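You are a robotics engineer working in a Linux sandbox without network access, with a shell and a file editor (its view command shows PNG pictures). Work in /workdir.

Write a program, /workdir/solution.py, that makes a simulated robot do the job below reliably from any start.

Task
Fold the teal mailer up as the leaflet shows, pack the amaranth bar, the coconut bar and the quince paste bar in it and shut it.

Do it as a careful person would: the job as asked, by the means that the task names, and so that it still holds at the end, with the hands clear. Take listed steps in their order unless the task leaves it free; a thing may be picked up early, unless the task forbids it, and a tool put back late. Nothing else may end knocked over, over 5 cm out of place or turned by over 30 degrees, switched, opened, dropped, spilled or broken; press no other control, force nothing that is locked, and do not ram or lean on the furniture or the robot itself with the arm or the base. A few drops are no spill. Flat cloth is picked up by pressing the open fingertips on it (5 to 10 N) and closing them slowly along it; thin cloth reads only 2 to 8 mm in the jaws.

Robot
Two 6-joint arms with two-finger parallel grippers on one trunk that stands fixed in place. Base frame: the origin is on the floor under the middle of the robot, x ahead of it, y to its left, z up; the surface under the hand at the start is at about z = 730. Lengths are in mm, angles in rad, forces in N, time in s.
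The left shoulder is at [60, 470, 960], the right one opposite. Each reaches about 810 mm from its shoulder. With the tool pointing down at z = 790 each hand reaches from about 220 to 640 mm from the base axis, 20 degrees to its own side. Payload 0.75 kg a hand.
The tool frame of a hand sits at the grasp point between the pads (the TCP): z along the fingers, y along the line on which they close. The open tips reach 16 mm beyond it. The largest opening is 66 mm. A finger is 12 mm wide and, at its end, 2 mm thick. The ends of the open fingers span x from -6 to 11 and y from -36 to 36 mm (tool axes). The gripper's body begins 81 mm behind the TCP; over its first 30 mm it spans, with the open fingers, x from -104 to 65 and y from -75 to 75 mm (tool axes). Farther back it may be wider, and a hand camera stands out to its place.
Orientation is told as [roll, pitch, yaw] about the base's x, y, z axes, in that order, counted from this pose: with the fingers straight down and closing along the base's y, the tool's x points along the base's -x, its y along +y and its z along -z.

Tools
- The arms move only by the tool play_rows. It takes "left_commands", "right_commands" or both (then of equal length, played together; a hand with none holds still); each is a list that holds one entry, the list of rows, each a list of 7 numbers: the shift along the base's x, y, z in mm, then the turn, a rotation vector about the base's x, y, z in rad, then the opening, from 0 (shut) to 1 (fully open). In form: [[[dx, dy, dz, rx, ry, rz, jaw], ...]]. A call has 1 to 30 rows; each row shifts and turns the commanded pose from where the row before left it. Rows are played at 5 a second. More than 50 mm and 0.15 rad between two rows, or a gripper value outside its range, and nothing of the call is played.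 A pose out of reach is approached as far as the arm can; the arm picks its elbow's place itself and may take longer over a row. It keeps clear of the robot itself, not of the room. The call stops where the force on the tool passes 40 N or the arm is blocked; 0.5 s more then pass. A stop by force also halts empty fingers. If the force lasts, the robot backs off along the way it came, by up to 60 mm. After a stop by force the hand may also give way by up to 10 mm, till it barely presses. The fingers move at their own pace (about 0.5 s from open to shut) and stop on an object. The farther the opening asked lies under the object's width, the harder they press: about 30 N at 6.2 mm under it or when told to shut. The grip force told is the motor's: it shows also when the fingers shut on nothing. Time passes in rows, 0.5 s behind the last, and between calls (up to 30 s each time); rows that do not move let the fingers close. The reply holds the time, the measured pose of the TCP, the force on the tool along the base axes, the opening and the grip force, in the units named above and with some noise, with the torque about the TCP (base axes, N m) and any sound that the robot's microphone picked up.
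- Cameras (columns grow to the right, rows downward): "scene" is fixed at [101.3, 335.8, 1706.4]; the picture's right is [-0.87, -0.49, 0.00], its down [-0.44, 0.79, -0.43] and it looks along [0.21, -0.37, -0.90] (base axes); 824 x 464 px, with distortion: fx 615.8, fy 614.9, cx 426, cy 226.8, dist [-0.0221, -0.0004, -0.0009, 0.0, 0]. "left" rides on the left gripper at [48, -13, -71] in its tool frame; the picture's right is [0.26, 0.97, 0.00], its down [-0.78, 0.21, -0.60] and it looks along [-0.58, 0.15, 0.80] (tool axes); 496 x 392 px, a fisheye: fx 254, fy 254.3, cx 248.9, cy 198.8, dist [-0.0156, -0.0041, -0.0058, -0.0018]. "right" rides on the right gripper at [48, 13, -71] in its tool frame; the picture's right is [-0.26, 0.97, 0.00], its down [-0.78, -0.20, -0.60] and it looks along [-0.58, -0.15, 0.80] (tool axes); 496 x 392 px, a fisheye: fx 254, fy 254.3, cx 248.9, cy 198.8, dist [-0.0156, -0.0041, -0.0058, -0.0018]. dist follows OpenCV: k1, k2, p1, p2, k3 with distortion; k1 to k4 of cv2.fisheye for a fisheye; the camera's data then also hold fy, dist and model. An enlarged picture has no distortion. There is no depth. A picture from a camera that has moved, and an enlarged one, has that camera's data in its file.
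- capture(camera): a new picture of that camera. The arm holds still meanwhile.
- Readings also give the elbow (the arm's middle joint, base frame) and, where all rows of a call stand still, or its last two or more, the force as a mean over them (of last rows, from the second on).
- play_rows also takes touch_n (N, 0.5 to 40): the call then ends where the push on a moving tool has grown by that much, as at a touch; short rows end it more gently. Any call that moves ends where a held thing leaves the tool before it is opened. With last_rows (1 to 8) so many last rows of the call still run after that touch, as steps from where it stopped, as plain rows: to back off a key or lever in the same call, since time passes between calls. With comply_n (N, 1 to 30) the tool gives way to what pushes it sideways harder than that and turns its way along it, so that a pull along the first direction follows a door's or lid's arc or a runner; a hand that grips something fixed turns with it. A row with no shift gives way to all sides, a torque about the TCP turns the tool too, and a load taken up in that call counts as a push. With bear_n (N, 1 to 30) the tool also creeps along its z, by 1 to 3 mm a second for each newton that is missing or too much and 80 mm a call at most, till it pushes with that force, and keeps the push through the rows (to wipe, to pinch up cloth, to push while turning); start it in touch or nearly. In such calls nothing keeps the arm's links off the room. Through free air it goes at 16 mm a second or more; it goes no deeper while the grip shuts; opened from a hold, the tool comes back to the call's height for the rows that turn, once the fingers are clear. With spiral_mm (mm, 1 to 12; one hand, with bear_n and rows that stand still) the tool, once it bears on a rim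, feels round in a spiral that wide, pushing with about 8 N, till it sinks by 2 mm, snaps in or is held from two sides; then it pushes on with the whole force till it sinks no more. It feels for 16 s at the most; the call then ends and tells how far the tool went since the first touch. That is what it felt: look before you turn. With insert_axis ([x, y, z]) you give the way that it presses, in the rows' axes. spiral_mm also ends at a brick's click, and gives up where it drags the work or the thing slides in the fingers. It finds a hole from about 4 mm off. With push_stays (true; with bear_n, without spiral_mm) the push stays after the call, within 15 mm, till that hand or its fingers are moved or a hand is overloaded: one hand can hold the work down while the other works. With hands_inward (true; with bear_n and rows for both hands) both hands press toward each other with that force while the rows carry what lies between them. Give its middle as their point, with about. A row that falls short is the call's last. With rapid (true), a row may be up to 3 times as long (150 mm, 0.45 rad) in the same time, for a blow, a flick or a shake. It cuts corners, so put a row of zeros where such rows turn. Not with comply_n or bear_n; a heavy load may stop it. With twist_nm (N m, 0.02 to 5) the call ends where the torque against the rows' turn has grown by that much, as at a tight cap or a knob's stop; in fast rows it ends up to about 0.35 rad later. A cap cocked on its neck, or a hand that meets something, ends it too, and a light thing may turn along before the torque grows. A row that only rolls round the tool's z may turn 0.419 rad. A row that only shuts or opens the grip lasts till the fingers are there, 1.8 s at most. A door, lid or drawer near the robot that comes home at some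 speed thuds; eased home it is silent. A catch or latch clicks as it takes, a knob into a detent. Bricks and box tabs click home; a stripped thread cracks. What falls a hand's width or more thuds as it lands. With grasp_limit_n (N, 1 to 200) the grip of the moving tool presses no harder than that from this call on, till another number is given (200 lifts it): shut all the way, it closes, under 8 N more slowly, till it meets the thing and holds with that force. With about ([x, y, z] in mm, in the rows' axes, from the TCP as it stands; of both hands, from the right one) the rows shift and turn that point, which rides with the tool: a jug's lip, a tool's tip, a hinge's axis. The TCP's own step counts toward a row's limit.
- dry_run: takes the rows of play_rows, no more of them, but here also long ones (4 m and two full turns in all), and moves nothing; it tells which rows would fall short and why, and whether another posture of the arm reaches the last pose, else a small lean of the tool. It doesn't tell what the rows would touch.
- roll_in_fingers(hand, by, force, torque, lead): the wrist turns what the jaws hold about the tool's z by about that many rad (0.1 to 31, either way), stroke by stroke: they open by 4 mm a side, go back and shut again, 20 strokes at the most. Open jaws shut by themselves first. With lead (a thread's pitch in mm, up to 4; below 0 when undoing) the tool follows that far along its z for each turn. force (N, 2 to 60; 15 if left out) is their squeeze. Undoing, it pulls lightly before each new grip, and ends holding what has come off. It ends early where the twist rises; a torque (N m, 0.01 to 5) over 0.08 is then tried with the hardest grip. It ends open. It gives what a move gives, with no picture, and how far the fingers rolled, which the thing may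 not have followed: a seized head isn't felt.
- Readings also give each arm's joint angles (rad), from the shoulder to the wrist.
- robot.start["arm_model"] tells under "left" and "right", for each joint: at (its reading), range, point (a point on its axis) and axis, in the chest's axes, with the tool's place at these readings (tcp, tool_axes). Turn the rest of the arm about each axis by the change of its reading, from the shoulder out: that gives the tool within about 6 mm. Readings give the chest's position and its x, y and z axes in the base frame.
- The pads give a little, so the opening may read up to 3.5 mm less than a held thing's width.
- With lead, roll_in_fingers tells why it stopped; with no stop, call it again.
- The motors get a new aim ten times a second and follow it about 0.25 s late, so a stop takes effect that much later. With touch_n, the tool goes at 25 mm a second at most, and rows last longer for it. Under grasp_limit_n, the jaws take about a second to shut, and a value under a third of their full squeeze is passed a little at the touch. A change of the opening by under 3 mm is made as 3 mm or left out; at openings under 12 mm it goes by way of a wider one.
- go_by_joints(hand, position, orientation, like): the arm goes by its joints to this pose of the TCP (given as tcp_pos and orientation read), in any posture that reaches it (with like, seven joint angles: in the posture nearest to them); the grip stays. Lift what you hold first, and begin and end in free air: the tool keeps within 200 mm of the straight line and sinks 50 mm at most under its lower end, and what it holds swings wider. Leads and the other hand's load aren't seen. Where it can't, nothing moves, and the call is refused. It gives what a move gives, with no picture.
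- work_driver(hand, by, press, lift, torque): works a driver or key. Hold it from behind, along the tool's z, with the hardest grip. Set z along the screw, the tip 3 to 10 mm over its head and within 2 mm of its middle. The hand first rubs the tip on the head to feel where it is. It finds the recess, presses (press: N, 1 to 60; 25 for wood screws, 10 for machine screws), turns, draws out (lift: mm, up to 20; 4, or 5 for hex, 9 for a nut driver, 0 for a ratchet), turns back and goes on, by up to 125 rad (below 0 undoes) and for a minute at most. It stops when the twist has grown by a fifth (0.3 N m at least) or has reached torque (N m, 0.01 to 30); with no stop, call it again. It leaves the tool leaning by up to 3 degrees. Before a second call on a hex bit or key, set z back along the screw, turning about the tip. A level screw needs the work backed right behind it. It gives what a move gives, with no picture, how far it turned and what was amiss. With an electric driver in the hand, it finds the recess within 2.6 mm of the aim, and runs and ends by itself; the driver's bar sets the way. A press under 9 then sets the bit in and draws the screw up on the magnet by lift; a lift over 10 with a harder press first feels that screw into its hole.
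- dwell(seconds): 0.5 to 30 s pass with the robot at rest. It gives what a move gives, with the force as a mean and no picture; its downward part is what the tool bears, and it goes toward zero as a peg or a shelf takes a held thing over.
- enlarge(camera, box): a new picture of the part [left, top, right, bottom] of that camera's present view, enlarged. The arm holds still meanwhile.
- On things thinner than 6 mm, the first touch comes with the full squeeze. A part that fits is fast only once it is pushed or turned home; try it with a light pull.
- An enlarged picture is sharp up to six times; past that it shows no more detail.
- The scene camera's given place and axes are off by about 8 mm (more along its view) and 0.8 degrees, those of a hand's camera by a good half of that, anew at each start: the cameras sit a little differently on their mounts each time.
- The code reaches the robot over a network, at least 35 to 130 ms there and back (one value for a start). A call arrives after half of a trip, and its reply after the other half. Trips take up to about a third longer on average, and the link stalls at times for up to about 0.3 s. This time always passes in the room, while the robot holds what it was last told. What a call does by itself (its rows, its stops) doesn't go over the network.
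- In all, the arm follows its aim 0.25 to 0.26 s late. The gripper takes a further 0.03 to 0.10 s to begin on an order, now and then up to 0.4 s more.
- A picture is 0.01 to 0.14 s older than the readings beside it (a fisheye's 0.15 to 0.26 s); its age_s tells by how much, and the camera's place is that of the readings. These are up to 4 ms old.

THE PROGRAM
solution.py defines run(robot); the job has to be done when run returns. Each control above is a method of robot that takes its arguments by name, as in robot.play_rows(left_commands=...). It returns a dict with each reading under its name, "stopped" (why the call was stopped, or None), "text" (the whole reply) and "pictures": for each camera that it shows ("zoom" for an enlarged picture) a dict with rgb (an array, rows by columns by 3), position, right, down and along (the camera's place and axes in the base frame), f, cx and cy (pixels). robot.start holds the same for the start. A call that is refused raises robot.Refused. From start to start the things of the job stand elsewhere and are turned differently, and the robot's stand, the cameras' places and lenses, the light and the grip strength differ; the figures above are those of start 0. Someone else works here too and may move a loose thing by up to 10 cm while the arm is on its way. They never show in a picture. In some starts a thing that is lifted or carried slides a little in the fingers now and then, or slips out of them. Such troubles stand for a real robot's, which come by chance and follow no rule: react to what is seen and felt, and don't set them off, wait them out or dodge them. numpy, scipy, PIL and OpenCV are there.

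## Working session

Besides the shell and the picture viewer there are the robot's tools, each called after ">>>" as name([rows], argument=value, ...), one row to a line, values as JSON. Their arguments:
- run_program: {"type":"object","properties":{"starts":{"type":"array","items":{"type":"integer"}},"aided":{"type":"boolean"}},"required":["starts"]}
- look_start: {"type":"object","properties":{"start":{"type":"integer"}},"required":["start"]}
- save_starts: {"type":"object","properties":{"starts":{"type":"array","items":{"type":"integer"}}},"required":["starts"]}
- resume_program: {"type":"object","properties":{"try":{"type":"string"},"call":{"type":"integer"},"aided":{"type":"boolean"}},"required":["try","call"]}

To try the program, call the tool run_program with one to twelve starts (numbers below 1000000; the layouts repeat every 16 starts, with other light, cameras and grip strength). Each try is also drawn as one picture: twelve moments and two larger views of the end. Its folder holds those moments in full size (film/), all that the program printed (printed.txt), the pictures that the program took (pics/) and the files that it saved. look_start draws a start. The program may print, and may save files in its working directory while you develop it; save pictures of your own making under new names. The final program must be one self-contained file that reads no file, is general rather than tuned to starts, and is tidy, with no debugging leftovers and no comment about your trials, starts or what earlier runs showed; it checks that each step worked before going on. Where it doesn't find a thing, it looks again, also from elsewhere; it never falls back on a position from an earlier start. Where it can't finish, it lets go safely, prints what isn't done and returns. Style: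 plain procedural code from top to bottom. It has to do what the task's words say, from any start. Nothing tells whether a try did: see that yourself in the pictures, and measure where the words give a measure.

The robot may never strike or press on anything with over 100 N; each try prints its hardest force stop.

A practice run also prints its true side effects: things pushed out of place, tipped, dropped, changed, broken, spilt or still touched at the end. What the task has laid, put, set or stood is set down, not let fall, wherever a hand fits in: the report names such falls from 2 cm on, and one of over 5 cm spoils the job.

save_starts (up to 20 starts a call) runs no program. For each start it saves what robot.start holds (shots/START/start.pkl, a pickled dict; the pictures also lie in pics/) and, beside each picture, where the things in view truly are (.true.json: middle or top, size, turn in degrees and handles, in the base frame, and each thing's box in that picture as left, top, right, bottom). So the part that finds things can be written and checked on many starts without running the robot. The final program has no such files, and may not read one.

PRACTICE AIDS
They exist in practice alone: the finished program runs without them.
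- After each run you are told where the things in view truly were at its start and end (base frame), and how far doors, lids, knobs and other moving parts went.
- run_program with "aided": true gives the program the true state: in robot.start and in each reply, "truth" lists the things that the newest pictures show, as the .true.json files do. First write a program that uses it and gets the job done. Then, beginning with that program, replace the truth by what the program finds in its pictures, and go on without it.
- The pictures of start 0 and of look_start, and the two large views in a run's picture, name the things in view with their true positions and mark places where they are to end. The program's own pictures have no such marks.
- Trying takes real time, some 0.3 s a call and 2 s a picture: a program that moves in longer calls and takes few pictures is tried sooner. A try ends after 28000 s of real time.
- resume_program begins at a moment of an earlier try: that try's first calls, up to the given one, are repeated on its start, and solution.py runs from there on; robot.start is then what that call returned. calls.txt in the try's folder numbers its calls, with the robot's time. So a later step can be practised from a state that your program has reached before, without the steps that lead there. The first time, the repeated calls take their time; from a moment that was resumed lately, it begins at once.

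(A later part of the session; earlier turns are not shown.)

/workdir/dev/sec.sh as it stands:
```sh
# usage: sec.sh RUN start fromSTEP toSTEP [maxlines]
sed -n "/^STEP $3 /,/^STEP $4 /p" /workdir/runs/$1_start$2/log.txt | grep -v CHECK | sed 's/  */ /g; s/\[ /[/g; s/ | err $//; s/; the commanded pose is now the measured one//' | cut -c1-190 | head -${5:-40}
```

```bash
cd /workdir; sh dev/sec.sh 071 105 1 2 22 | cut -c1-150;  sh dev/sec.sh 071 105 19 22 34 | cut -c1-150; sh dev/sec.sh 071 91 22 23 24 | cut -c1-170
```

```text
STEP 1 make room on the table
[26 t=46] saw ama [540. 43. -3.] 80 1.36 true [535, 47, 738] 80 t0
[33 t=54] ama gripped true [535, 47, 738] 80 t0 tip [539. 42. 737.] w 36.1 g 5.0 (394,-193,-84,t0) 
[38 t=60] ama down true [509, 130, 740] 90 t1 tip [514. 125. 740.] w 36.1 g 5.5 (394,-193,-84,t0) 
[41 t=64] ama left true [509, 130, 738] 90 t0 tip [501. 151. 825.] w 44.2 g 0.0 (394,-193,-84,t0) 
[47 t=75] saw qui [648. 82. -2.] 117 1.31 true [642, 87, 738] 117 t0
[49 t=82] saw coc [423. 44. -1.] 171 1.22 true [418, 49, 738] -9 t0
[56 t=91] coc gripped true [417, 46, 739] -1 t0 tip [426. 42. 738.] w 32.6 g 9.2 (394,-193,-84,t0) 
[61 t=98] coc down true [644, 87, 755] -62 t1 tip [652. 80. 754.] w 32.6 g 9.0 (394,-193,-84,t0) 
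[64 t=102] coc left true [642, 89, 754] -63 t0 tip [619. 124. 819.] w 39.6 g 0.0 (394,-193,-84,t0) 
STEP 2 crease the tuck flap
STEP 19 pack the first bar
[478 t=1005] look l 92 0.95 [6 -4 0] (377,-32,-90,t0) lid=-45
[478 t=1005] saw coc 0 true [642, 89, 754] -63 t0
[485 t=1016] saw ama [515. 127. -3.] 90 1.3 true [509, 130, 738] 90 t0
[492 t=1024] ama gripped true [510, 129, 738] 90 t0 tip [515. 126. 734.] w 34.3 g 6.9 (377,-32,-90,t0) 
[498 t=1035] ama down true [373, -31, 741] 91 t0 tip [378. -36. 735.] w 34.4 g 7.0 (377,-32,-90,t0) 
[501 t=1039] ama left true [372, -30, 741] 91 t0 tip [376. -4. 816.] w 44.3 g 0.0 (375,-30,-88,t0) 
[503 t=1040] look l 135 0.97 [0 -1 1] (375,-30,-88,t0)
[503 t=1040] saw ama [379. -34. 2.] 92 1.34 true [372, -30, 741] 91 t0
STEP 20 pack the second bar
[507 t=1045] look l 137 0.98 [2 0 1] (375,-30,-88,t0)
[514 t=1056] saw coc [646. 86. 14.] 117 1.24 true [642, 89, 754] -63 t0
[521 t=1066] coc gripped true [641, 88, 754] -63 t0 tip [647. 84. 755.] w 32.2 g 6.1 (375,-30,-88,t0) 
[526 t=1071] coc down true [608, 126, 750] -46 t15 tip [616. 121. 747.] w 31.9 g 5.5 (375,-30,-88,t0) 
[529 t=1075] coc left true [607, 127, 750] -44 t15 tip [567. 157. 808.] w 39.7 g 0.1 (375,-30,-88,t0) 
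[543 t=1102] saw coc [607. 128. 21.] 138 0.95 true [607, 127, 750] -44 t15
[550 t=1112] coc gripped true [607, 127, 750] -44 t15 tip [609. 126. 756.] w 0.0 g 22.8 (375,-30,-88,t0) 
[550 t=1112] AMISS pack the second bar | the coconut bar is not in the fingers | at ['pack_bar', 'take_next_bar', 'take_bar']
[561 t=1136] look l 140 0.96 [0 -2 1] (375,-30,-88,t0)
[561 t=1136] saw coc 0 true [607, 127, 750] -44 t15
[561 t=1136] saw ama [379. -33. -0.] 92 1.36 true [372, -30, 741] 91 t0
[576 t=1165] saw coc [608. 128. 23.] 138 0.94 true [607, 127, 750] -44 t15
[583 t=1176] coc gripped true [607, 127, 750] -44 t15 tip [610. 126. 757.] w 0.0 g 19.2 (375,-30,-88,t0) 
[583 t=1176] AMISS pack the second bar | the coconut bar is not in the fingers | at ['pack_bar', 'take_next_bar', 'take_bar']
[593 t=1199] look l 129 0.98 [0 -1 1] (375,-30,-88,t0)
[593 t=1199] saw coc 0 true [607, 127, 750] -44 t15
[593 t=1199] saw ama [378. -33. 1.] 91 1.36 true [372, -30, 741] 91 t0
[608 t=1228] saw coc [607. 127. 23.] 140 0.96 true [607, 127, 750] -44 t15
[615 t=1239] coc gripped true [607, 127, 750] -44 t15 tip [606. 123. 755.] w 0.0 g 19.1 (375,-30,-88,t0) 
[615 t=1239] AMISS pack the second bar | the coconut bar is not in the fingers | at ['pack_bar', 'take_next_bar', 'take_bar']
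[625 t=1261] look l 136 0.97 [0 -2 1] (375,-30,-88,t0)
[625 t=1261] saw coc 0 true [607, 127, 750] -44 t15
[625 t=1261] saw ama [379. -34. 1.] 92 1.35 true [372, -30, 741] 91 t0
[640 t=1290] saw coc [609. 126. 23.] 139 0.98 true [607, 127, 750] -44 t15
STEP 22 shut the lid
[594 t=1182] look l 152 0.93 [1 -1 1] (382,-29,-89,t0)
[599 t=1189] look r 92 0.94 [2 3 0] (382,-29,-89,t0)
[602 t=1198] tipped Linner=86 Ltop=94 Lwing=84 lid=29 (351,-21,-110,t0) tip [50 -10 89] miss [2 8 5] F [1 6 3] w 0.0
[605 t=1201] look r 13 0.09 [2 3 -2] (351,-21,-111,t0) back=91 lid=6 | err Linner=12 Ltop=-12 lid=12 tuck=-7
[605 t=1201] look r 42 0.18 [8 36 16] (351,-21,-111,t0) | err Linner=12 Ltop=-12 back=-6 lid=9
[605 t=1201] look r 51 0.28 [1 30 0] (351,-21,-111,t0) | err Linner=12 Ltop=-12 front=24 tuck=-6
[605 t=1201] AMISS shut the lid | the right camera does not see the mailer as it should lie | at ['shut_lid', 'tip_lid', 'measure']
[616 t=1242] look r 55 0.82 [3 10 -1] (351,-20,-111,t0) | err Linner=12 Ltop=-12 back=-5 lid=15 tuck=-37
[628 t=1259] look l 114 0.73 [-3 7 1] (371,-38,-91,t0) | err Linner=12 Ltop=-12 lid=8 tuck=-36
[628 t=1259] look l 117 0.75 [-3 7 0] (371,-38,-91,t0) | err Linner=12 Ltop=-12 lid=8 tuck=-36
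[628 t=1259] look l 184 0.96 [-3 8 1] (371,-38,-91,t0) | err Linner=12 Ltop=-12
[632 t=1269] look r 128 0.84 [3 2 0] (370,-38,-90,t0) | err Linner=12 Ltop=-12
[635 t=1276] tipped Lwing=88 lid=51 (345,-31,-107,t0) tip [47 -15 86] miss [-1 6 4] F [0 3 4] w 0.0
[638 t=1280] look r 7 0.05 [3 -2 0] (345,-31,-107,t0) lid=11 | err Linner=14 Ltop=-14 back=-6 lid=15
[638 t=1280] look r 57 0.37 [-14 41 -11] (345,-31,-107,t0) | err Linner=14 Ltop=-14 lid=11
[638 t=1280] look r 53 0.31 [-2 30 -5] (345,-31,-107,t0) | err Linner=14 Ltop=-14 back=23 front=24 Rwing=-14 lid=-21 tuck=5
[638 t=1280] AMISS shut the lid | the right camera does not see the mailer as it should lie | at ['shut_lid', 'tip_lid', 'measure']
[649 t=1320] look r 50 0.79 [4 0 -1] (345,-31,-107,t0) | err Linner=14 Ltop=-14 back=-8 lid=18 tuck=-47
[661 t=1337] look l 93 0.68 [-4 3 0] (377,-39,-90,t0) lid=9 | err Linner=14 Ltop=-14 back=-8 lid=15 tuck=-46
[661 t=1337] look l 94 0.69 [-4 2 -2] (377,-39,-90,t0) | err Linner=14 Ltop=-14 back=-9 lid=16 tuck=-46
[661 t=1337] look l 154 0.91 [-4 3 2] (377,-39,-90,t0) | err Linner=14 Ltop=-14
[666 t=1348] look r 115 0.79 [2 1 1] (377,-39,-90,t0) | err Linner=13 Ltop=-14
[669 t=1355] tipped lid=71 (377,-39,-90,t0) tip [47 -17 86] miss [-1 3 3] F [0 3 3] w 0.0
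```

```bash
cd /workdir; wc -l src/*.py dev/*.py; cat src/a_geom.py src/b_arm.py
```

```text
   168 src/a_geom.py
   262 src/b_arm.py
   237 src/c_see.py
   239 src/d_track.py
   101 src/e_drag.py
   204 src/f_fold.py
   230 src/g_sides.py
   135 src/h_lid.py
   114 src/i_bars.py
   275 src/j_pack.py
    73 src/k_main.py
     8 dev/b0.py
    19 dev/b1.py
    66 dev/base.py
    77 dev/dry.py
    15 dev/e1.py
    19 dev/e10.py
    14 dev/e2.py
    21 dev/e3.py
    10 dev/e4.py
    18 dev/e5.py
    15 dev/e6.py
    17 dev/e7.py
    24 dev/e8.py
    20 dev/e9.py
     4 dev/ed.py
    42 dev/exp.py
     2 dev/f1.py
    67 dev/f10.py
    62 dev/f11.py
    28 dev/f12.py
    44 dev/f13.py
    15 dev/f14.py
    20 dev/f15.py
    18 dev/f16.py
    26 dev/f17.py
    14 dev/f18.py
    34 dev/f2.py
    33 dev/f3.py
    38 dev/f4.py
    31 dev/f5.py
    45 dev/f6.py
    32 dev/f7.py
    19 dev/f8.py
    32 dev/f9.py
     4 dev/g1.py
     4 dev/g2.py
    15 dev/h1.py
    37 dev/hand.py
    76 dev/harness.py
    28 dev/kin.py
    13 dev/lay.py
     4 dev/lib.py
    15 dev/lib2.py
    77 dev/model.py
    13 dev/mont.py
   134 dev/mot.py
    47 dev/mot2.py
     7 dev/opt.py
    15 dev/p1.py
    12 dev/p10.py
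    18 dev/p11.py
    23 dev/p2.py
    10 dev/p3.py
    16 dev/p4.py
    19 dev/p5.py
    13 dev/p6.py
    16 dev/p7.py
    13 dev/p8.py
    10 dev/p9.py
    12 dev/pic.py
    36 dev/pk.py
    63 dev/pl.py
    49 dev/pl2.py
    21 dev/rect.py
    21 dev/rect2.py
    23 dev/sweep.py
    14 dev/t1.py
    14 dev/t10.py
    17 dev/t11.py
    17 dev/t2.py
    56 dev/t3.py
    14 dev/t4.py
    22 dev/t5.py
     5 dev/t6.py
    11 dev/t7.py
    29 dev/t8.py
    10 dev/t9.py
     9 dev/u1.py
    21 dev/u2.py
     6 dev/u3.py
    31 dev/u4.py
    39 dev/v1.py
     5 dev/v2.py
     9 dev/v3.py
    16 dev/w1.py
    13 dev/w2.py
  4209 total
import re
import time
from itertools import chain, product
from types import SimpleNamespace

import cv2
import numpy as np
from scipy.optimize import least_squares
from scipy.spatial.transform import Rotation

LEFT, RIGHT = 'left', 'right'
SIDE = {LEFT: 1, RIGHT: -1}
OTHER = {LEFT: RIGHT, RIGHT: LEFT}
UP = np.array([0., 0., 1.])

world = SimpleNamespace()                       # robot, newest reply, scene camera, who holds what
box = SimpleNamespace()                         # the mailer's place and crease angles
arms = {hand: SimpleNamespace() for hand in SIDE}


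class Amiss(Exception):
    """A step has not gone as planned."""


# ---------------------------------------------------------------- geometry

def unit(v):
    return np.asarray(v, float) / np.linalg.norm(v)


def turn_by(vector):
    return cv2.Rodrigues(np.asarray(vector, float))[0]


def turn_of(matrix):
    return Rotation.from_matrix(matrix).as_rotvec()


def about_y(angle):
    c, s = np.cos(angle), np.sin(angle)
    return np.array([[c, 0, s], [0, 1, 0], [-s, 0, c]])


def about_z(angle):
    c, s = np.cos(angle), np.sin(angle)
    return np.array([[c, -s, 0], [s, c, 0], [0, 0, 1]])


def heading(matrix):
    return np.arctan2(matrix[1, 0], matrix[0, 0])


def inside(polygon, points):
    a, b = polygon[None], np.roll(polygon, -1, 0)[None]
    x, y = points[:, :1], points[:, 1:2]
    cut = a[..., 0] + (b[..., 0] - a[..., 0]) * (y - a[..., 1]) / (b[..., 1] - a[..., 1] + 1e-9)
    return (((a[..., 1] > y) != (b[..., 1] > y)) & (x < cut)).sum(1) % 2 == 1


# ---------------------------------------------------------------- the mailer
# The mailer's frame lies in the middle of its floor: x to the right wall, y to the lid, z up.

HALF_CARD = 1.5


def mailer_panels():
    """Each panel's parent, a point on its crease, the crease's direction and its flat outline."""
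    def mirrored(half):
        return half + [(-x, y) for x, y in half[::-1]]

    table = {
        'floor': (None, (0, 0), (0, 0), mirrored([(83.3, -51.5), (83.3, 51.5)])),
        'front': ('floor', (0, -51.5), (-1, 0), mirrored(
            [(1, -99.2), (6, -100.8), (9.4, -104.4), (11.2, -110.1), (80.3, -110.1), (80.3, -51.5)])),
        'back': ('floor', (0, 51.5), (1, 0), mirrored([(80.3, 51.5), (80.3, 110.6)])),
        'lid': ('back', (0, 110.6), (1, 0), mirrored([(72.6, 110.6), (72.6, 210)])),
        'tuck': ('lid', (0, 210), (1, 0), mirrored(
            [(67.5, 210), (67.5, 241.4), (65.9, 249.3), (61, 256.6), (54.2, 261.2), (45.7, 262.9)]))}
    for hand, side in SIDE.items():
        for name, parent, crease, outline in (
                ('outer', 'floor', 83.3,
                 [(83.3, -51.6), (89, -53), (142.4, -53), (142.4, 53), (89, 53), (83.3, 51.6)]),
                ('top', hand + ' outer', 142.4, [(142.4, -48.7), (149.2, -48.4), (149.2, 48.4), (142.4, 48.7)]),
                ('inner', hand + ' top', 149.2, [(149.2, -48.4), (205.6, -45.5), (205.6, 45.5), (149.2, 48.4)]),
                ('front ear', 'front', 79.9,
                 [(79.9, -108), (101.8, -106.8), (127, -92.4), (127, -59), (122.8, -54.7), (79.9, -54.7)]),
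                ('back ear', 'back', 79.9,
                 [(79.9, 54.7), (122.8, 54.7), (127, 59), (127, 92.4), (101.8, 106.8), (79.9, 108)]),
                ('wing', 'lid', 72.1,
                 [(72.1, 113.4), (80, 114.4), (85.8, 116.7), (96.6, 123.6), (105.8, 132.6), (114, 143),
                  (121.9, 155.6), (121.9, 186), (72.1, 204.2)])):
            table[f'{hand} {name}'] = (parent, (-side * crease, 0), (0, side),
                                       [(-side * x, y) for x, y in outline][::-side])
    return {name: SimpleNamespace(parent=parent, pivot=np.array([*pivot, 0.]), axis=np.array([*axis, 0.]),
                                  outline=np.array(outline, float))
            for name, (parent, pivot, axis, outline) in table.items()}


PANELS = mailer_panels()


def panel_frames(angles):
    """Turn and shift that bring each panel from the flat blank to its folded place."""
    frames = {None: (np.eye(3), np.zeros(3))}
    for name, panel in PANELS.items():
        fold = turn_by(panel.axis * np.radians(angles.get(name, 0)))
        turn, shift = frames[panel.parent]
        frames[name] = (turn @ fold, turn @ (panel.pivot - fold @ panel.pivot) + shift)
    del frames[None]
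    return frames


def edge_samples():
    """Points along the rims of both faces of all panels: their panel's number, place and direction."""
    found = []
    for number, panel in enumerate(PANELS.values()):
        steps = np.roll(panel.outline, -1, 0) - panel.outline
        beyond = panel.outline + steps / 2 + [.8 * unit([y, -x]) for x, y in steps]
        panel.creased = np.any([inside(other.outline, beyond) for other in PANELS.values()], 0)
        for start, step in zip(panel.outline, steps):
            count = int(np.linalg.norm(step) / 4.5)
            found += [(number, *(start + step * (i + .5) / count), face, *unit(step), 0)
                      for i in range(count) for face in (-HALF_CARD, HALF_CARD)]
    found = np.array(found)
    return found[:, 0].astype(int), found[:, 1:4], found[:, 4:7]


EDGE_PANEL, EDGE_POINT, EDGE_ALONG = edge_samples()


def at(x, y, z):
    """A point of the mailer's frame in the base frame."""
    return box.centre + box.turn @ [x, y, z]


def table_height():
    return box.centre[2] - HALF_CARD


def in_box(point):
    return (point - box.centre) @ box.turn


def on_panel(name, point, angles=None):
    """Where a point of the flat blank is now, or would be with some crease angles changed."""
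    turn, shift = panel_frames({**box.angles, **(angles or {})})[name]
    return at(*(turn @ np.asarray(point, float) + shift))


def tilt(lean, toward):
    side = np.radians(toward)
    return turn_by(np.radians(lean) * np.array([-np.sin(side), np.cos(side), 0]))


def leaning(lean, toward, spin):
    """Fingers down, the camera on the side `spin`, the wrist leant to the side `toward` (degrees)."""
    return tilt(lean, toward) @ about_z(np.radians(spin)) @ np.diag([1., -1, -1])


def tool(hand, lean, toward, spin, second_lean=(0, 0)):
    """The same in the mailer's frame, and then leant to another side: told for the right hand, mirrored for the left."""
    turn = tilt(*second_lean) @ leaning(lean, toward, spin)
    return box.turn @ (turn if hand == RIGHT else np.diag([-1, 1, 1]) @ turn @ np.diag([1, -1, 1]))


def own(hand, x, y, z=0.):
    """A point told for the right hand's half of the mailer, in this hand's half."""
    return np.array([-SIDE[hand] * x, y, z], float)

# ---------------------------------------------------------------- the arms

DOWN = np.diag([-1., 1., -1.])                  # the tool's axes at orientation zero
TIP = np.array([3.5, 0, 17.3])                  # between the fingers' ends, in the tool frame
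OPENING = 66.
LINKS = np.array([(0, 0, 0), (60, 0, 300), (0, 0, 0), (0, 0, 300), (0, 0, 0), (0, 0, 200.)])
STIFFNESS = np.array([240, 265, 227, 60, 80, 20.])              # N m per rad
FRICTION = np.array([3.5, 17.3, 7.8, 4.6, 4.9, 5.8]) * 1e-3     # how far a moving joint trails for it
SHOULDER_STOP, ELBOW_STRAIGHT = 1.215, .3
HAND_BODY = [((-36, -92, -200), (36, 92, -62)), ((-128, -45, -200), (78, 45, -60))]    # with a margin, in the tool frame
OPEN_FINGERS = [((-32, -62, -90), (32, 62, 0))]
ERROR_SPREAD = np.array([.02, .02, .02, .04, .04, .04, 4, 4, 3, 1.5, 1.5, 1.5])


def shoulder(hand):
    return np.array([60., 470 * SIDE[hand], 960])


def forward(hand, joints):
    place, turn = shoulder(hand), np.eye(3)
    for number, (angle, link) in enumerate(zip(joints, LINKS)):
        turn = turn @ (about_y(angle) if number in (1, 2, 4) else about_z(-SIDE[hand] * angle))
        place = place + turn @ link
    return place, turn


def inverse(hand, place, turn, near=None):
    """The joint angles for a pose of the TCP, or None out of reach."""
    side, upper, bend = SIDE[hand], np.hypot(60, 300), np.arctan2(60, 300)
    wrist = place - 200 * turn[:, 2] - shoulder(hand)
    span = np.linalg.norm(wrist)
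    if span > upper + 299.5:
        return None
    swing = np.arctan2(wrist[1], wrist[0])
    lift = (np.arctan2(np.hypot(*wrist[:2]), wrist[2]) - bend
            - np.arccos(np.clip((upper ** 2 + span ** 2 - 300 ** 2) / (2 * upper * span), -1, 1)))
    elbow = np.pi + bend - np.arccos(np.clip((upper ** 2 + 300 ** 2 - span ** 2) / (600 * upper), -1, 1))
    rest = (about_z(swing) @ about_y(lift + elbow)).T @ turn
    postures = [np.array([-side * swing, lift, elbow, -side * np.arctan2(g * rest[1, 2], g * rest[0, 2]),
                          g * np.arccos(np.clip(rest[2, 2], -1, 1)),
                          -side * np.arctan2(g * rest[2, 1], -g * rest[2, 0])]) for g in (1, -1)]
    return postures[0] if near is None else min(postures, key=lambda q: np.abs(q - near)[3:5].sum())


def take_in(reply):
    world.reply = reply
    world.clicks += 'heard: click' in reply['text']


def read_pose(hand):
    reply = world.reply
    return (np.array(reply[hand + '_tcp_pos'], float),
            Rotation.from_euler('xyz', reply[hand + '_orientation']).as_matrix() @ DOWN)


def read_joints(hand):
    told = np.delete(np.array(world.reply[hand + '_joint angles'], float), 2)
    exact = inverse(hand, *read_pose(hand), told)
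    return told if exact is None else exact


def tip_at(hand, joints, errors=None):
    """The fingertips' true pose at these readings, given the arm's measured errors."""
    errors = arms[hand].errors if errors is None else errors
    place, turn = forward(hand, joints + errors[:6])
    return place + errors[6:9] + turn @ (errors[9:] + TIP), turn


def tip_pose(hand, joints=None):
    place, turn = tip_at(hand, read_joints(hand) if joints is None else joints)
    return place + arms[hand].offset, turn


def joints_for(hand, tip, turn, near=None):
    arm = arms[hand]
    joints = inverse(hand, tip - arm.offset - arm.errors[6:9] - turn @ (arm.errors[9:] + TIP), turn, near)
    if joints is None or joints[1] - arm.errors[1] > SHOULDER_STOP or joints[2] - arm.errors[2] < ELBOW_STRAIGHT:
        raise Amiss(f'a place is out of the {hand} arm\'s reach')
    return joints - arm.errors[:6]


def giving(joints, work):
    """How far the soft joints give under the load whose work (N m) at a posture is `work`."""
    return np.array([work(joints + nudge) - work(joints) for nudge in 1e-5 * np.eye(6)]) / 1e-5 / STIFFNESS


def leads(hand, joints):
    """How far the command has to be ahead of each joint, when it rises and when it falls."""
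    def weight(q):
        place, turn = forward(hand, q)
        return 3.01 * np.cos(q[1]) - .6 * np.sin(q[1]) + .00525 * place[2] - .606 * turn[2, 2] - .019 * turn[2, 0]

    sag = giving(joints, weight)
    return sag + np.outer([1, -1], FRICTION + .22 * np.abs(sag)) + arms[hand].extra_leads


def trail(hand):
    """How far the commanded joints are ahead of the read ones."""
    joints = read_joints(hand)
    commanded = inverse(hand, *arms[hand].command, joints)
    return leads(hand, joints).mean(0) if commanded is None else commanded - joints


def anchor(hand):
    """Plan on from where the arm has really got to, without load."""
    arm = arms[hand]
    arm.joints = arm.aim = read_joints(hand)
    arm.travelled, arm.push = np.zeros(6), np.zeros(3)
    rising, falling = leads(hand, arm.joints)
    arm.slack = np.clip((trail(hand) - falling) / (rising - falling), 0, 1)


def rows_between(start, end, jaw):
    """Rows from one commanded pose to another."""
    shift, twist = end[0] - start[0], turn_of(end[1] @ start[1].T)
    count = int(max(np.linalg.norm(shift) / 48, np.linalg.norm(twist) / .145)) + 1
    return [[*map(float, shift / count), *map(float, twist / count), float(jaw)]] * count


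def row_to(hand, joints, jaw, push):
    """The rows to one posture: each joint's command is led by its friction, its sag and the push."""
    arm = arms[hand]
    aim = joints + (giving(joints, lambda q: tip_at(hand, q)[0] @ push / 1000) if push.any() else 0)
    change = aim - arm.aim
    moves = np.abs(change) > .0012
    arm.slack = np.where(moves, change > 0, arm.slack)
    arm.travelled = np.where(moves, change + arm.travelled * (change * arm.travelled > 0), arm.travelled)
    rising, falling = leads(hand, joints)
    start, arm.command = arm.command, forward(hand, aim + falling + arm.slack * (rising - falling))
    arm.aim, arm.joints, arm.jaw, arm.push = np.where(moves, aim, arm.aim), joints, jaw, push
    return rows_between(start, arm.command, jaw)


def rows_to(hand, tip=None, turn=None, jaw=None, push=None, step=10):
    """Rows straight from the planned pose to a new one; what isn't given is kept."""
    arm, rows = arms[hand], []
    (old_tip, old_turn), old_jaw, old_push = tip_pose(hand, arm.joints), arm.jaw, arm.push
    arm.turn = arm.turn if turn is None else turn
    shift = np.zeros(3) if tip is None else tip - old_tip
    twist = turn_of(arm.turn @ old_turn.T)
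    opening = 0 if jaw is None else jaw - old_jaw
    load = np.zeros(3) if push is None else push - old_push
    count = int(max(np.linalg.norm(shift) / step, 130 * np.linalg.norm(twist) / step, np.linalg.norm(load) / 4.1)) + 1
    for part in np.arange(1, count + 1) / count:
        joints = joints_for(hand, old_tip + shift * part, turn_by(twist * part) @ old_turn, arm.joints)
        rows += row_to(hand, joints, np.clip(old_jaw + opening * part, 0, 1), old_push + load * part)
    return rows


def command_outright(hand, joints):
    """Go to these joint angles; after it the commanded pose is known, whatever it was before."""
    arm = arms[hand]
    arm.command = forward(hand, joints)
    take_in(world.robot.go_by_joints(
        hand=hand, position=arm.command[0].tolist(), like=np.insert(joints, 2, 0).tolist(),
        orientation=Rotation.from_matrix(arm.command[1] @ DOWN).as_euler('xyz').tolist()))
    anchor(hand)


def resync(hand):
    """After a stop or another call that has changed the commanded pose by itself."""
    command_outright(hand, read_joints(hand) + leads(hand, read_joints(hand)).mean(0))


def rows_on(hand, left_over):
    """After a stop: rows that lead back to the plan, and on through the rows that are left of it."""
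    arm = arms[hand]
    plan, (place, turn) = dict(vars(arm)), arm.command
    for row in left_over[::-1]:
        place, turn = place - row[:3], turn_by(row[3:6]).T @ turn
    resync(hand)
    rows = rows_between(arm.command, (place, turn), left_over[0][6] if left_over else arm.jaw) + left_over
    vars(arm).update(plan)
    return rows


def play(rows, **options):
    """Play the rows of one hand or both. Card that springs out from between loose fingers ends a call, but not the move."""
    length = max(map(len, rows.values()))
    rows = {hand: part + [[0.] * 6 + part[-1][6:]] * (length - len(part)) for hand, part in rows.items()}
    for first in range(0, length, 30):
        take_in(world.robot.play_rows(
            **{hand + '_commands': [part[first:first + 30]] for hand, part in rows.items()}, **options))
        sprung = re.search(r'row (\d+) \((\w+) hand\): the held thing left', world.reply['stopped'] or '')
        if sprung and sprung[2] != world.holder and not world.carried:
            return play({hand: rows_on(hand, rows.get(hand, [])[first + int(sprung[1]):]) for hand in SIDE})
        if world.reply['stopped'] or 'out of reach' in world.reply['text']:
            raise Amiss(f'a move was cut short ({world.reply["stopped"] or "out of reach"})')


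def move(hand, *tips, **how):
    play({hand: [row for tip in tips or [None] for row in rows_to(hand, tip, **how)]})


def set_jaw(hand, jaw, **options):
    """Open or shut the fingers where they are."""
    arms[hand].jaw = jaw
    play({hand: [[0.] * 6 + [float(jaw)]] * 3}, **options)


def learn_leads(hand):
    """After a move through free air: how far each joint has trailed in the direction that it went."""
    arm, behind = arms[hand], trail(hand)
    rising = arm.travelled > 0
    miss = np.clip(behind - np.where(rising, *leads(hand, arm.joints)), -.012, .012) * (np.abs(arm.travelled) > .015)
    arm.extra_leads = arm.extra_leads + miss * np.where([rising, ~rising], .5, .1)
    anchor(hand)


def place_tip(hand, tip, turn=None, jaw=None, tries=2, step=15):
    """Straight through free air, and once more if the tip isn't there."""
    for _ in range(tries):
        anchor(hand)
        move(hand, tip, turn=turn, jaw=jaw, step=step)
        learn_leads(hand)
        if np.linalg.norm(tip_pose(hand)[0] - tip) < 1:
            break


def rows_by_joints(hand, tip, turn, jaw):
    arm = arms[hand]
    anchor(hand)
    start, goal = arm.joints, joints_for(hand, tip, turn)
    count = int(max(np.linalg.norm(tip - tip_pose(hand)[0]) / 40, np.abs(goal - start).max() / .13)) + 1
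    arm.turn = turn
    return [row for i in range(count)
            for row in row_to(hand, start + (goal - start) * (i + 1) / count, arm.jaw if jaw is None else jaw, arm.push)]


def travel(hand, tip, turn, jaw=None):
    """A long way through free air, straight in the joints."""
    travel_both({hand: (tip, turn, jaw)})


def travel_both(goals):
    play({hand: rows_by_joints(hand, *goal) for hand, goal in goals.items()})
    for hand in goals:
        learn_leads(hand)


def touch_down(hand, point, force):
    """Lower the tip onto a level face at this point and press; the height at which it stands."""
    play({hand: rows_to(hand, point, step=6) + rows_to(hand, push=-force * UP)})
    return tip_pose(hand)[0][2]


def lift(hand, height, step=20):
    anchor(hand)
    move(hand, tip_pose(hand)[0] + height * UP, step=step)


def draw_back(hand, length, step=20):
    """Leave along the fingers' own line."""
    anchor(hand)
    tip, turn = tip_pose(hand)
    move(hand, tip - length * turn[:, 2], step=step)


def wait(seconds):
    take_in(world.robot.dwell(seconds=seconds))
```

```bash
cd /workdir; cat src/g_sides.py
```

```text
# ---------------------------------------------------------------- holding the mailer by its front wall

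def stand_by(hand):
    travel(hand, at(*own(hand, 200, -35, 160)), tool(hand, 30, 0, 135))


def let_go_front():
    if world.holder:
        hand, world.holder = world.holder, None
        move(hand, push=np.zeros(3))
        set_jaw(hand, .4)
        draw_back(hand, 110)
        stand_by(hand)


def grip_front(hand):
    """Take the front wall between the fingers, near this hand's end of it."""
    turn, spot = tool(hand, 37, 0, 180, (2, -90)), own(hand, 31, -97.5)
    travel(hand, at(*own(hand, 120, -70, 150)), turn, .5)
    travel(hand, on_panel('front', spot) - 50 * turn[:, 2], turn)
    look(hand)
    place_tip(hand, on_panel('front', spot), tries=1)
    world.holder = hand
    set_jaw(hand, 0, grasp_limit_n=30)
    if not 1 < world.reply[hand + '_width'] < 5:
        raise Amiss('the fingers have missed the front wall')
    box.centre = box.centre + (on_panel('front', spot) - on_panel('front', spot, {'front': 87})) * [1, 1, 0]
    box.angles['front'] = 87


def hold_front(hand, place):
    """Hold the mailer down by its front wall, and first slide it to this place unless it lies there."""
    if world.holder != hand:
        let_go_front()
        grip_front(hand)
    if not lies_at(place, 12, 4):
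        shift, angle = off_place(place)
        grip, turn = tip_pose(hand, arms[hand].joints)[0] - box.centre, about_z(angle)
        move(hand, push=np.zeros(3))
        move(hand, box.centre + shift + turn @ grip, turn=turn @ arms[hand].turn, step=8)
        box.centre, box.turn = box.centre + shift, turn @ box.turn
    if not arms[hand].push.any():
        move(hand, push=-12 * UP)


# ---------------------------------------------------------------- the ears

def fold_ear(hand, end):
    """Push an ear round with the shut fingers, far enough for it to stay square."""
    name, top = f'{hand} {end} ear', 155
    hold_front(OTHER[hand], EAR_PLACE)
    turn = tool(hand, 45, -27, -54) if end == 'back' else tool(hand, 43, -10, -50)

    def place(angle, gap=0):
        height = 51.5 + np.interp(angle, [30, 110], [12, 34])
        return touching(name, own(hand, 118, height if end == 'back' else -height), {name: angle}, turn, gap)

    travel(hand, place(0, 8) - 70 * turn[:, 2], turn, 0)
    look(hand)
    place_tip(hand, place(0, 8), tries=1)
    move(hand, *map(place, np.linspace(0, top, 8)), step=9)
    shot(hand, 'bent')  #D
    wait(15)
    move(hand, *[place(angle, 3) for angle in (130, 105, 80)], step=12)
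    draw_back(hand, 70)
    box.angles[name] = 90
    if end == 'back':
        measure(hand, 'back', 60, 95, 3)
    if measure(hand, name, 0, 90, 6) < 65:
        raise Amiss(f'the {name} does not stay folded')


def straighten_back(hand):
    """Bring the back wall upright again by a push on the lid."""
    hold_front(OTHER[hand], EAR_PLACE)
    turn = tool(hand, 48, 0, 0, (4, 90))

    def against(angle, gap=0):
        return touching('lid', own(hand, 38, 195), {'back': angle}, turn, gap)

    travel(hand, at(*own(hand, 170, 70, 190)), turn, 0)
    travel(hand, against(60, 6) - 45 * turn[:, 2], turn)
    place_tip(hand, against(60, 6), tries=1)
    move(hand, *map(against, (70, 80, 91)), step=9)
    move(hand, against(78, 3), step=12)
    draw_back(hand, 60)
    box.angles['back'] = 85
    measure(hand, 'back', 60, 100, 3)
    travel(hand, at(*own(hand, 190, 30, 190)), turn)


# ---------------------------------------------------------------- the side walls

def rolled(hand, outer, roll):
    return {hand + ' outer': outer, hand + ' top': .35 * roll, hand + ' inner': .65 * roll}


def latched(hand):
    return {hand + ' outer': 90, hand + ' top': 81, hand + ' inner': 98}


def raise_side(hand):
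    """Prise the side's free edge off the table, get behind it and crease the side wall."""
    hold_front(OTHER[hand], SIDE_PLACES[hand])
    inner, edge = hand + ' inner', own(hand, 205.6, -27, -HALF_CARD)
    for force in (11, 13, 15, 15, None):
        travel(hand, at(*own(hand, 205, -27, 70)), tool(hand, 10, 0, 90), .6)
        measure(hand, inner, 0, 40)
        if in_box(on_panel(inner, edge))[2] > 7:
            break
        if not force:
            raise Amiss(f'the {hand} side does not lift off the table')
        prise(hand, [hand + ' top', inner], inner, edge, 56, force)
        box.angles[inner] = 12
    arms[hand].turn = tool(hand, 19, 0, 85, (3, -90))
    move(hand, beside(hand, inner, edge, 15, 14) + 25 * UP, beside(hand, inner, edge, 15, 14), step=14)
    poses = [(0, 12), (11, 23), (22, 32), (34, 32), (45, 32), (60, 32), (75, 34), (90, 35), (90, 43)]
    swing(hand, inner, edge, [rolled(hand, *pose) for pose in poses], 15, 1.5, 12)
    shot(hand, 'up')  #D
    wait(3)
    swing(hand, inner, edge - 3 * UP, [rolled(hand, *pose) for pose in ((88, 35), (70, 33), (45, 30))], 12, 0, 16)
    lift(hand, 40)
    box.angles.update(rolled(hand, 50, 30))
    look(hand, [rolled(hand, outer, roll) for outer in range(0, 71, 5) for roll in (5, 20, 35)])
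    if box.angles[hand + ' outer'] < 25:
        raise Amiss(f'the {hand} side has not come up')


def leading(hand, outer, roll, gap=0):
    """The pose in which the inner finger's end lies on the side's inner wall, folded so far."""
    turn = tool(hand, 20, 0, 90, (np.interp(outer, [50, 86], [2, 10]), -90))
    end = touching(hand + ' inner', own(hand, 172, -18), rolled(hand, outer, roll), turn, gap, (SIDE[hand],))
    return end - SIDE[hand] * turn[:, 1] * 14, turn, 28 / OPENING


def astride_wall(hand, x, z, width, lean):
    """The pose with the inner finger's end at this place and the outer finger outside the side wall."""
    turn = tool(hand, lean, 0, 90, (10, -90))
    return at(*own(hand, x, -18, z)) - SIDE[hand] * turn[:, 1] * width / 2, turn, width / OPENING


def wall_stands(hand):
    """Look at a side from over it: whether its wall stands upright."""
    travel(hand, at(*own(hand, 115, -38, 135)), tool(hand, 20, 0, 90, (10, -90)), 28 / OPENING)
    look(hand, [latched(hand)] + [rolled(hand, outer, roll) for outer in range(36, 61, 8) for roll in (20, 60, 90, 120)])
    return box.angles[hand + ' outer'] > 80


def roll_in(hand):
    """Stand the side wall up, roll its inner wall down over the ears and pinch the two together."""
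    tip, turn, jaw = leading(hand, 35, 25, 12)
    travel(hand, tip + box.turn @ own(hand, 22, 0, 60), turn, jaw)
    place_tip(hand, tip, tries=1)
    play({hand: [row for pose in ((50, 30), (70, 35), (86, 42)) for row in rows_to(hand, *leading(hand, *pose), step=9)]},
         grasp_limit_n=14)
    shot(hand, 'landed')  #D
    for angle in np.radians((40, 68, 96)):      # on an arc round the wall's top, so that the upper crease bends first
        cos, sin = np.cos(angle), np.sin(angle)
        play({hand: rows_to(hand, *astride_wall(hand, 83 - 24 * sin, 59 + 24 * cos, 34, 20),
                            push=-7 * box.turn @ own(hand, cos, 0, sin), step=4)})
        shot(hand, 'plunge')  #D
    for *pose, push in ((65, 45, 28, 14, 8), (69, 38, 21, 6, 7), (63, 30, 26, 3, 4), (56, 13, 30, 0, 2)):
        play({hand: rows_to(hand, *astride_wall(hand, *pose), push=-push * UP, step=4)})
        shot(hand, 'plunge')  #D
    play({hand: rows_to(hand, at(*own(hand, 77, -22, 16)), jaw=.2, push=np.zeros(3), step=2) + rows_to(hand) * 2},
         grasp_limit_n=30)
    shot(hand, 'snapped')  #D
    move(hand, at(*own(hand, 80, -20, 18)), step=3)


def roll_side(hand):
    """Roll a side in and draw its inner wall down till the tab clicks into the floor."""
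    hold_front(OTHER[hand], SIDE_PLACES[hand])
    clicks = world.clicks
    if not wall_stands(hand):
        roll_in(hand)
        for grip, outward, down in ((14, 0, 22), (14, 8, 27), (20, 10, 27)):
            if world.clicks == clicks:
                set_jaw(hand, 0, grasp_limit_n=grip)
                move(hand, push=box.turn @ own(hand, outward, 0, -down))
                wait(1)
                shot(hand, 'pinch', [hand + ' top'])  #D
        move(hand, push=np.zeros(3))
        set_jaw(hand, .4)
        box.angles.update(latched(hand) if world.clicks > clicks else rolled(hand, 50, 110))
        anchor(hand)
        move(hand, at(*own(hand, 80, -32, 75)), at(*own(hand, 110, -40, 120)), step=14)
        if not wall_stands(hand):
            raise Amiss(f'the {hand} wall has sprung open')
    if world.clicks == clicks:
        press_wall(hand, 20)
        shot(hand, 'pressed', [hand + ' top'])  #D
        move(hand, push=np.zeros(3))
        draw_back(hand, 80)
    box.angles.update({**latched(hand), hand + ' front ear': 90, hand + ' back ear': 90, 'front': 88, 'back': 88})
    box.locked.update(name for name in box.angles if name.startswith(hand))
    stand_by(hand)


def lean_lid():
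    """Push the lid back a little by the tuck flap's edge: its wing overhangs the way of the side wall."""
    hold_front(RIGHT, SIDE_PLACES[LEFT])
    turn = tool(LEFT, 25, 0, 30)

    def against(lid, gap=0):
        return on_panel('tuck', (-38, 265 + gap, 0), {'lid': lid}) + 14 * turn[:, 2]

    travel(LEFT, at(-150, -35, 160), turn, 0)
    first = measure(LEFT, 'lid', -20, 20, 2)
    if first > -1:
        place_tip(LEFT, against(first, 14), tries=1)
        move(LEFT, *map(against, np.linspace(first, -25, 4)), step=9)
        shot(LEFT, 'bent')  #D
        move(LEFT, against(0, 10), at(-150, -35, 160), step=14)
        box.angles['lid'] = -4
        if measure(LEFT, 'lid', -20, 20, 2) > 3:
            raise Amiss('the lid does not stay back')


def press_wall(hand, force):
    """Press the shut fingertips on the top of this hand's side wall."""
    turn = tool(hand, 40, 0, -90)
    travel(hand, at(*own(hand, 175, -20, 130)), turn, 0)
    travel(hand, at(*own(hand, 125, 10, 110)), turn)
    look(hand)
    place_tip(hand, at(*own(hand, 81, 10, 68)))
    if touch_down(hand, at(*own(hand, 80, 10, 61)), force) < box.centre[2] + 46:
        raise Amiss(f'the {hand} wall does not bear the fingers')
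```

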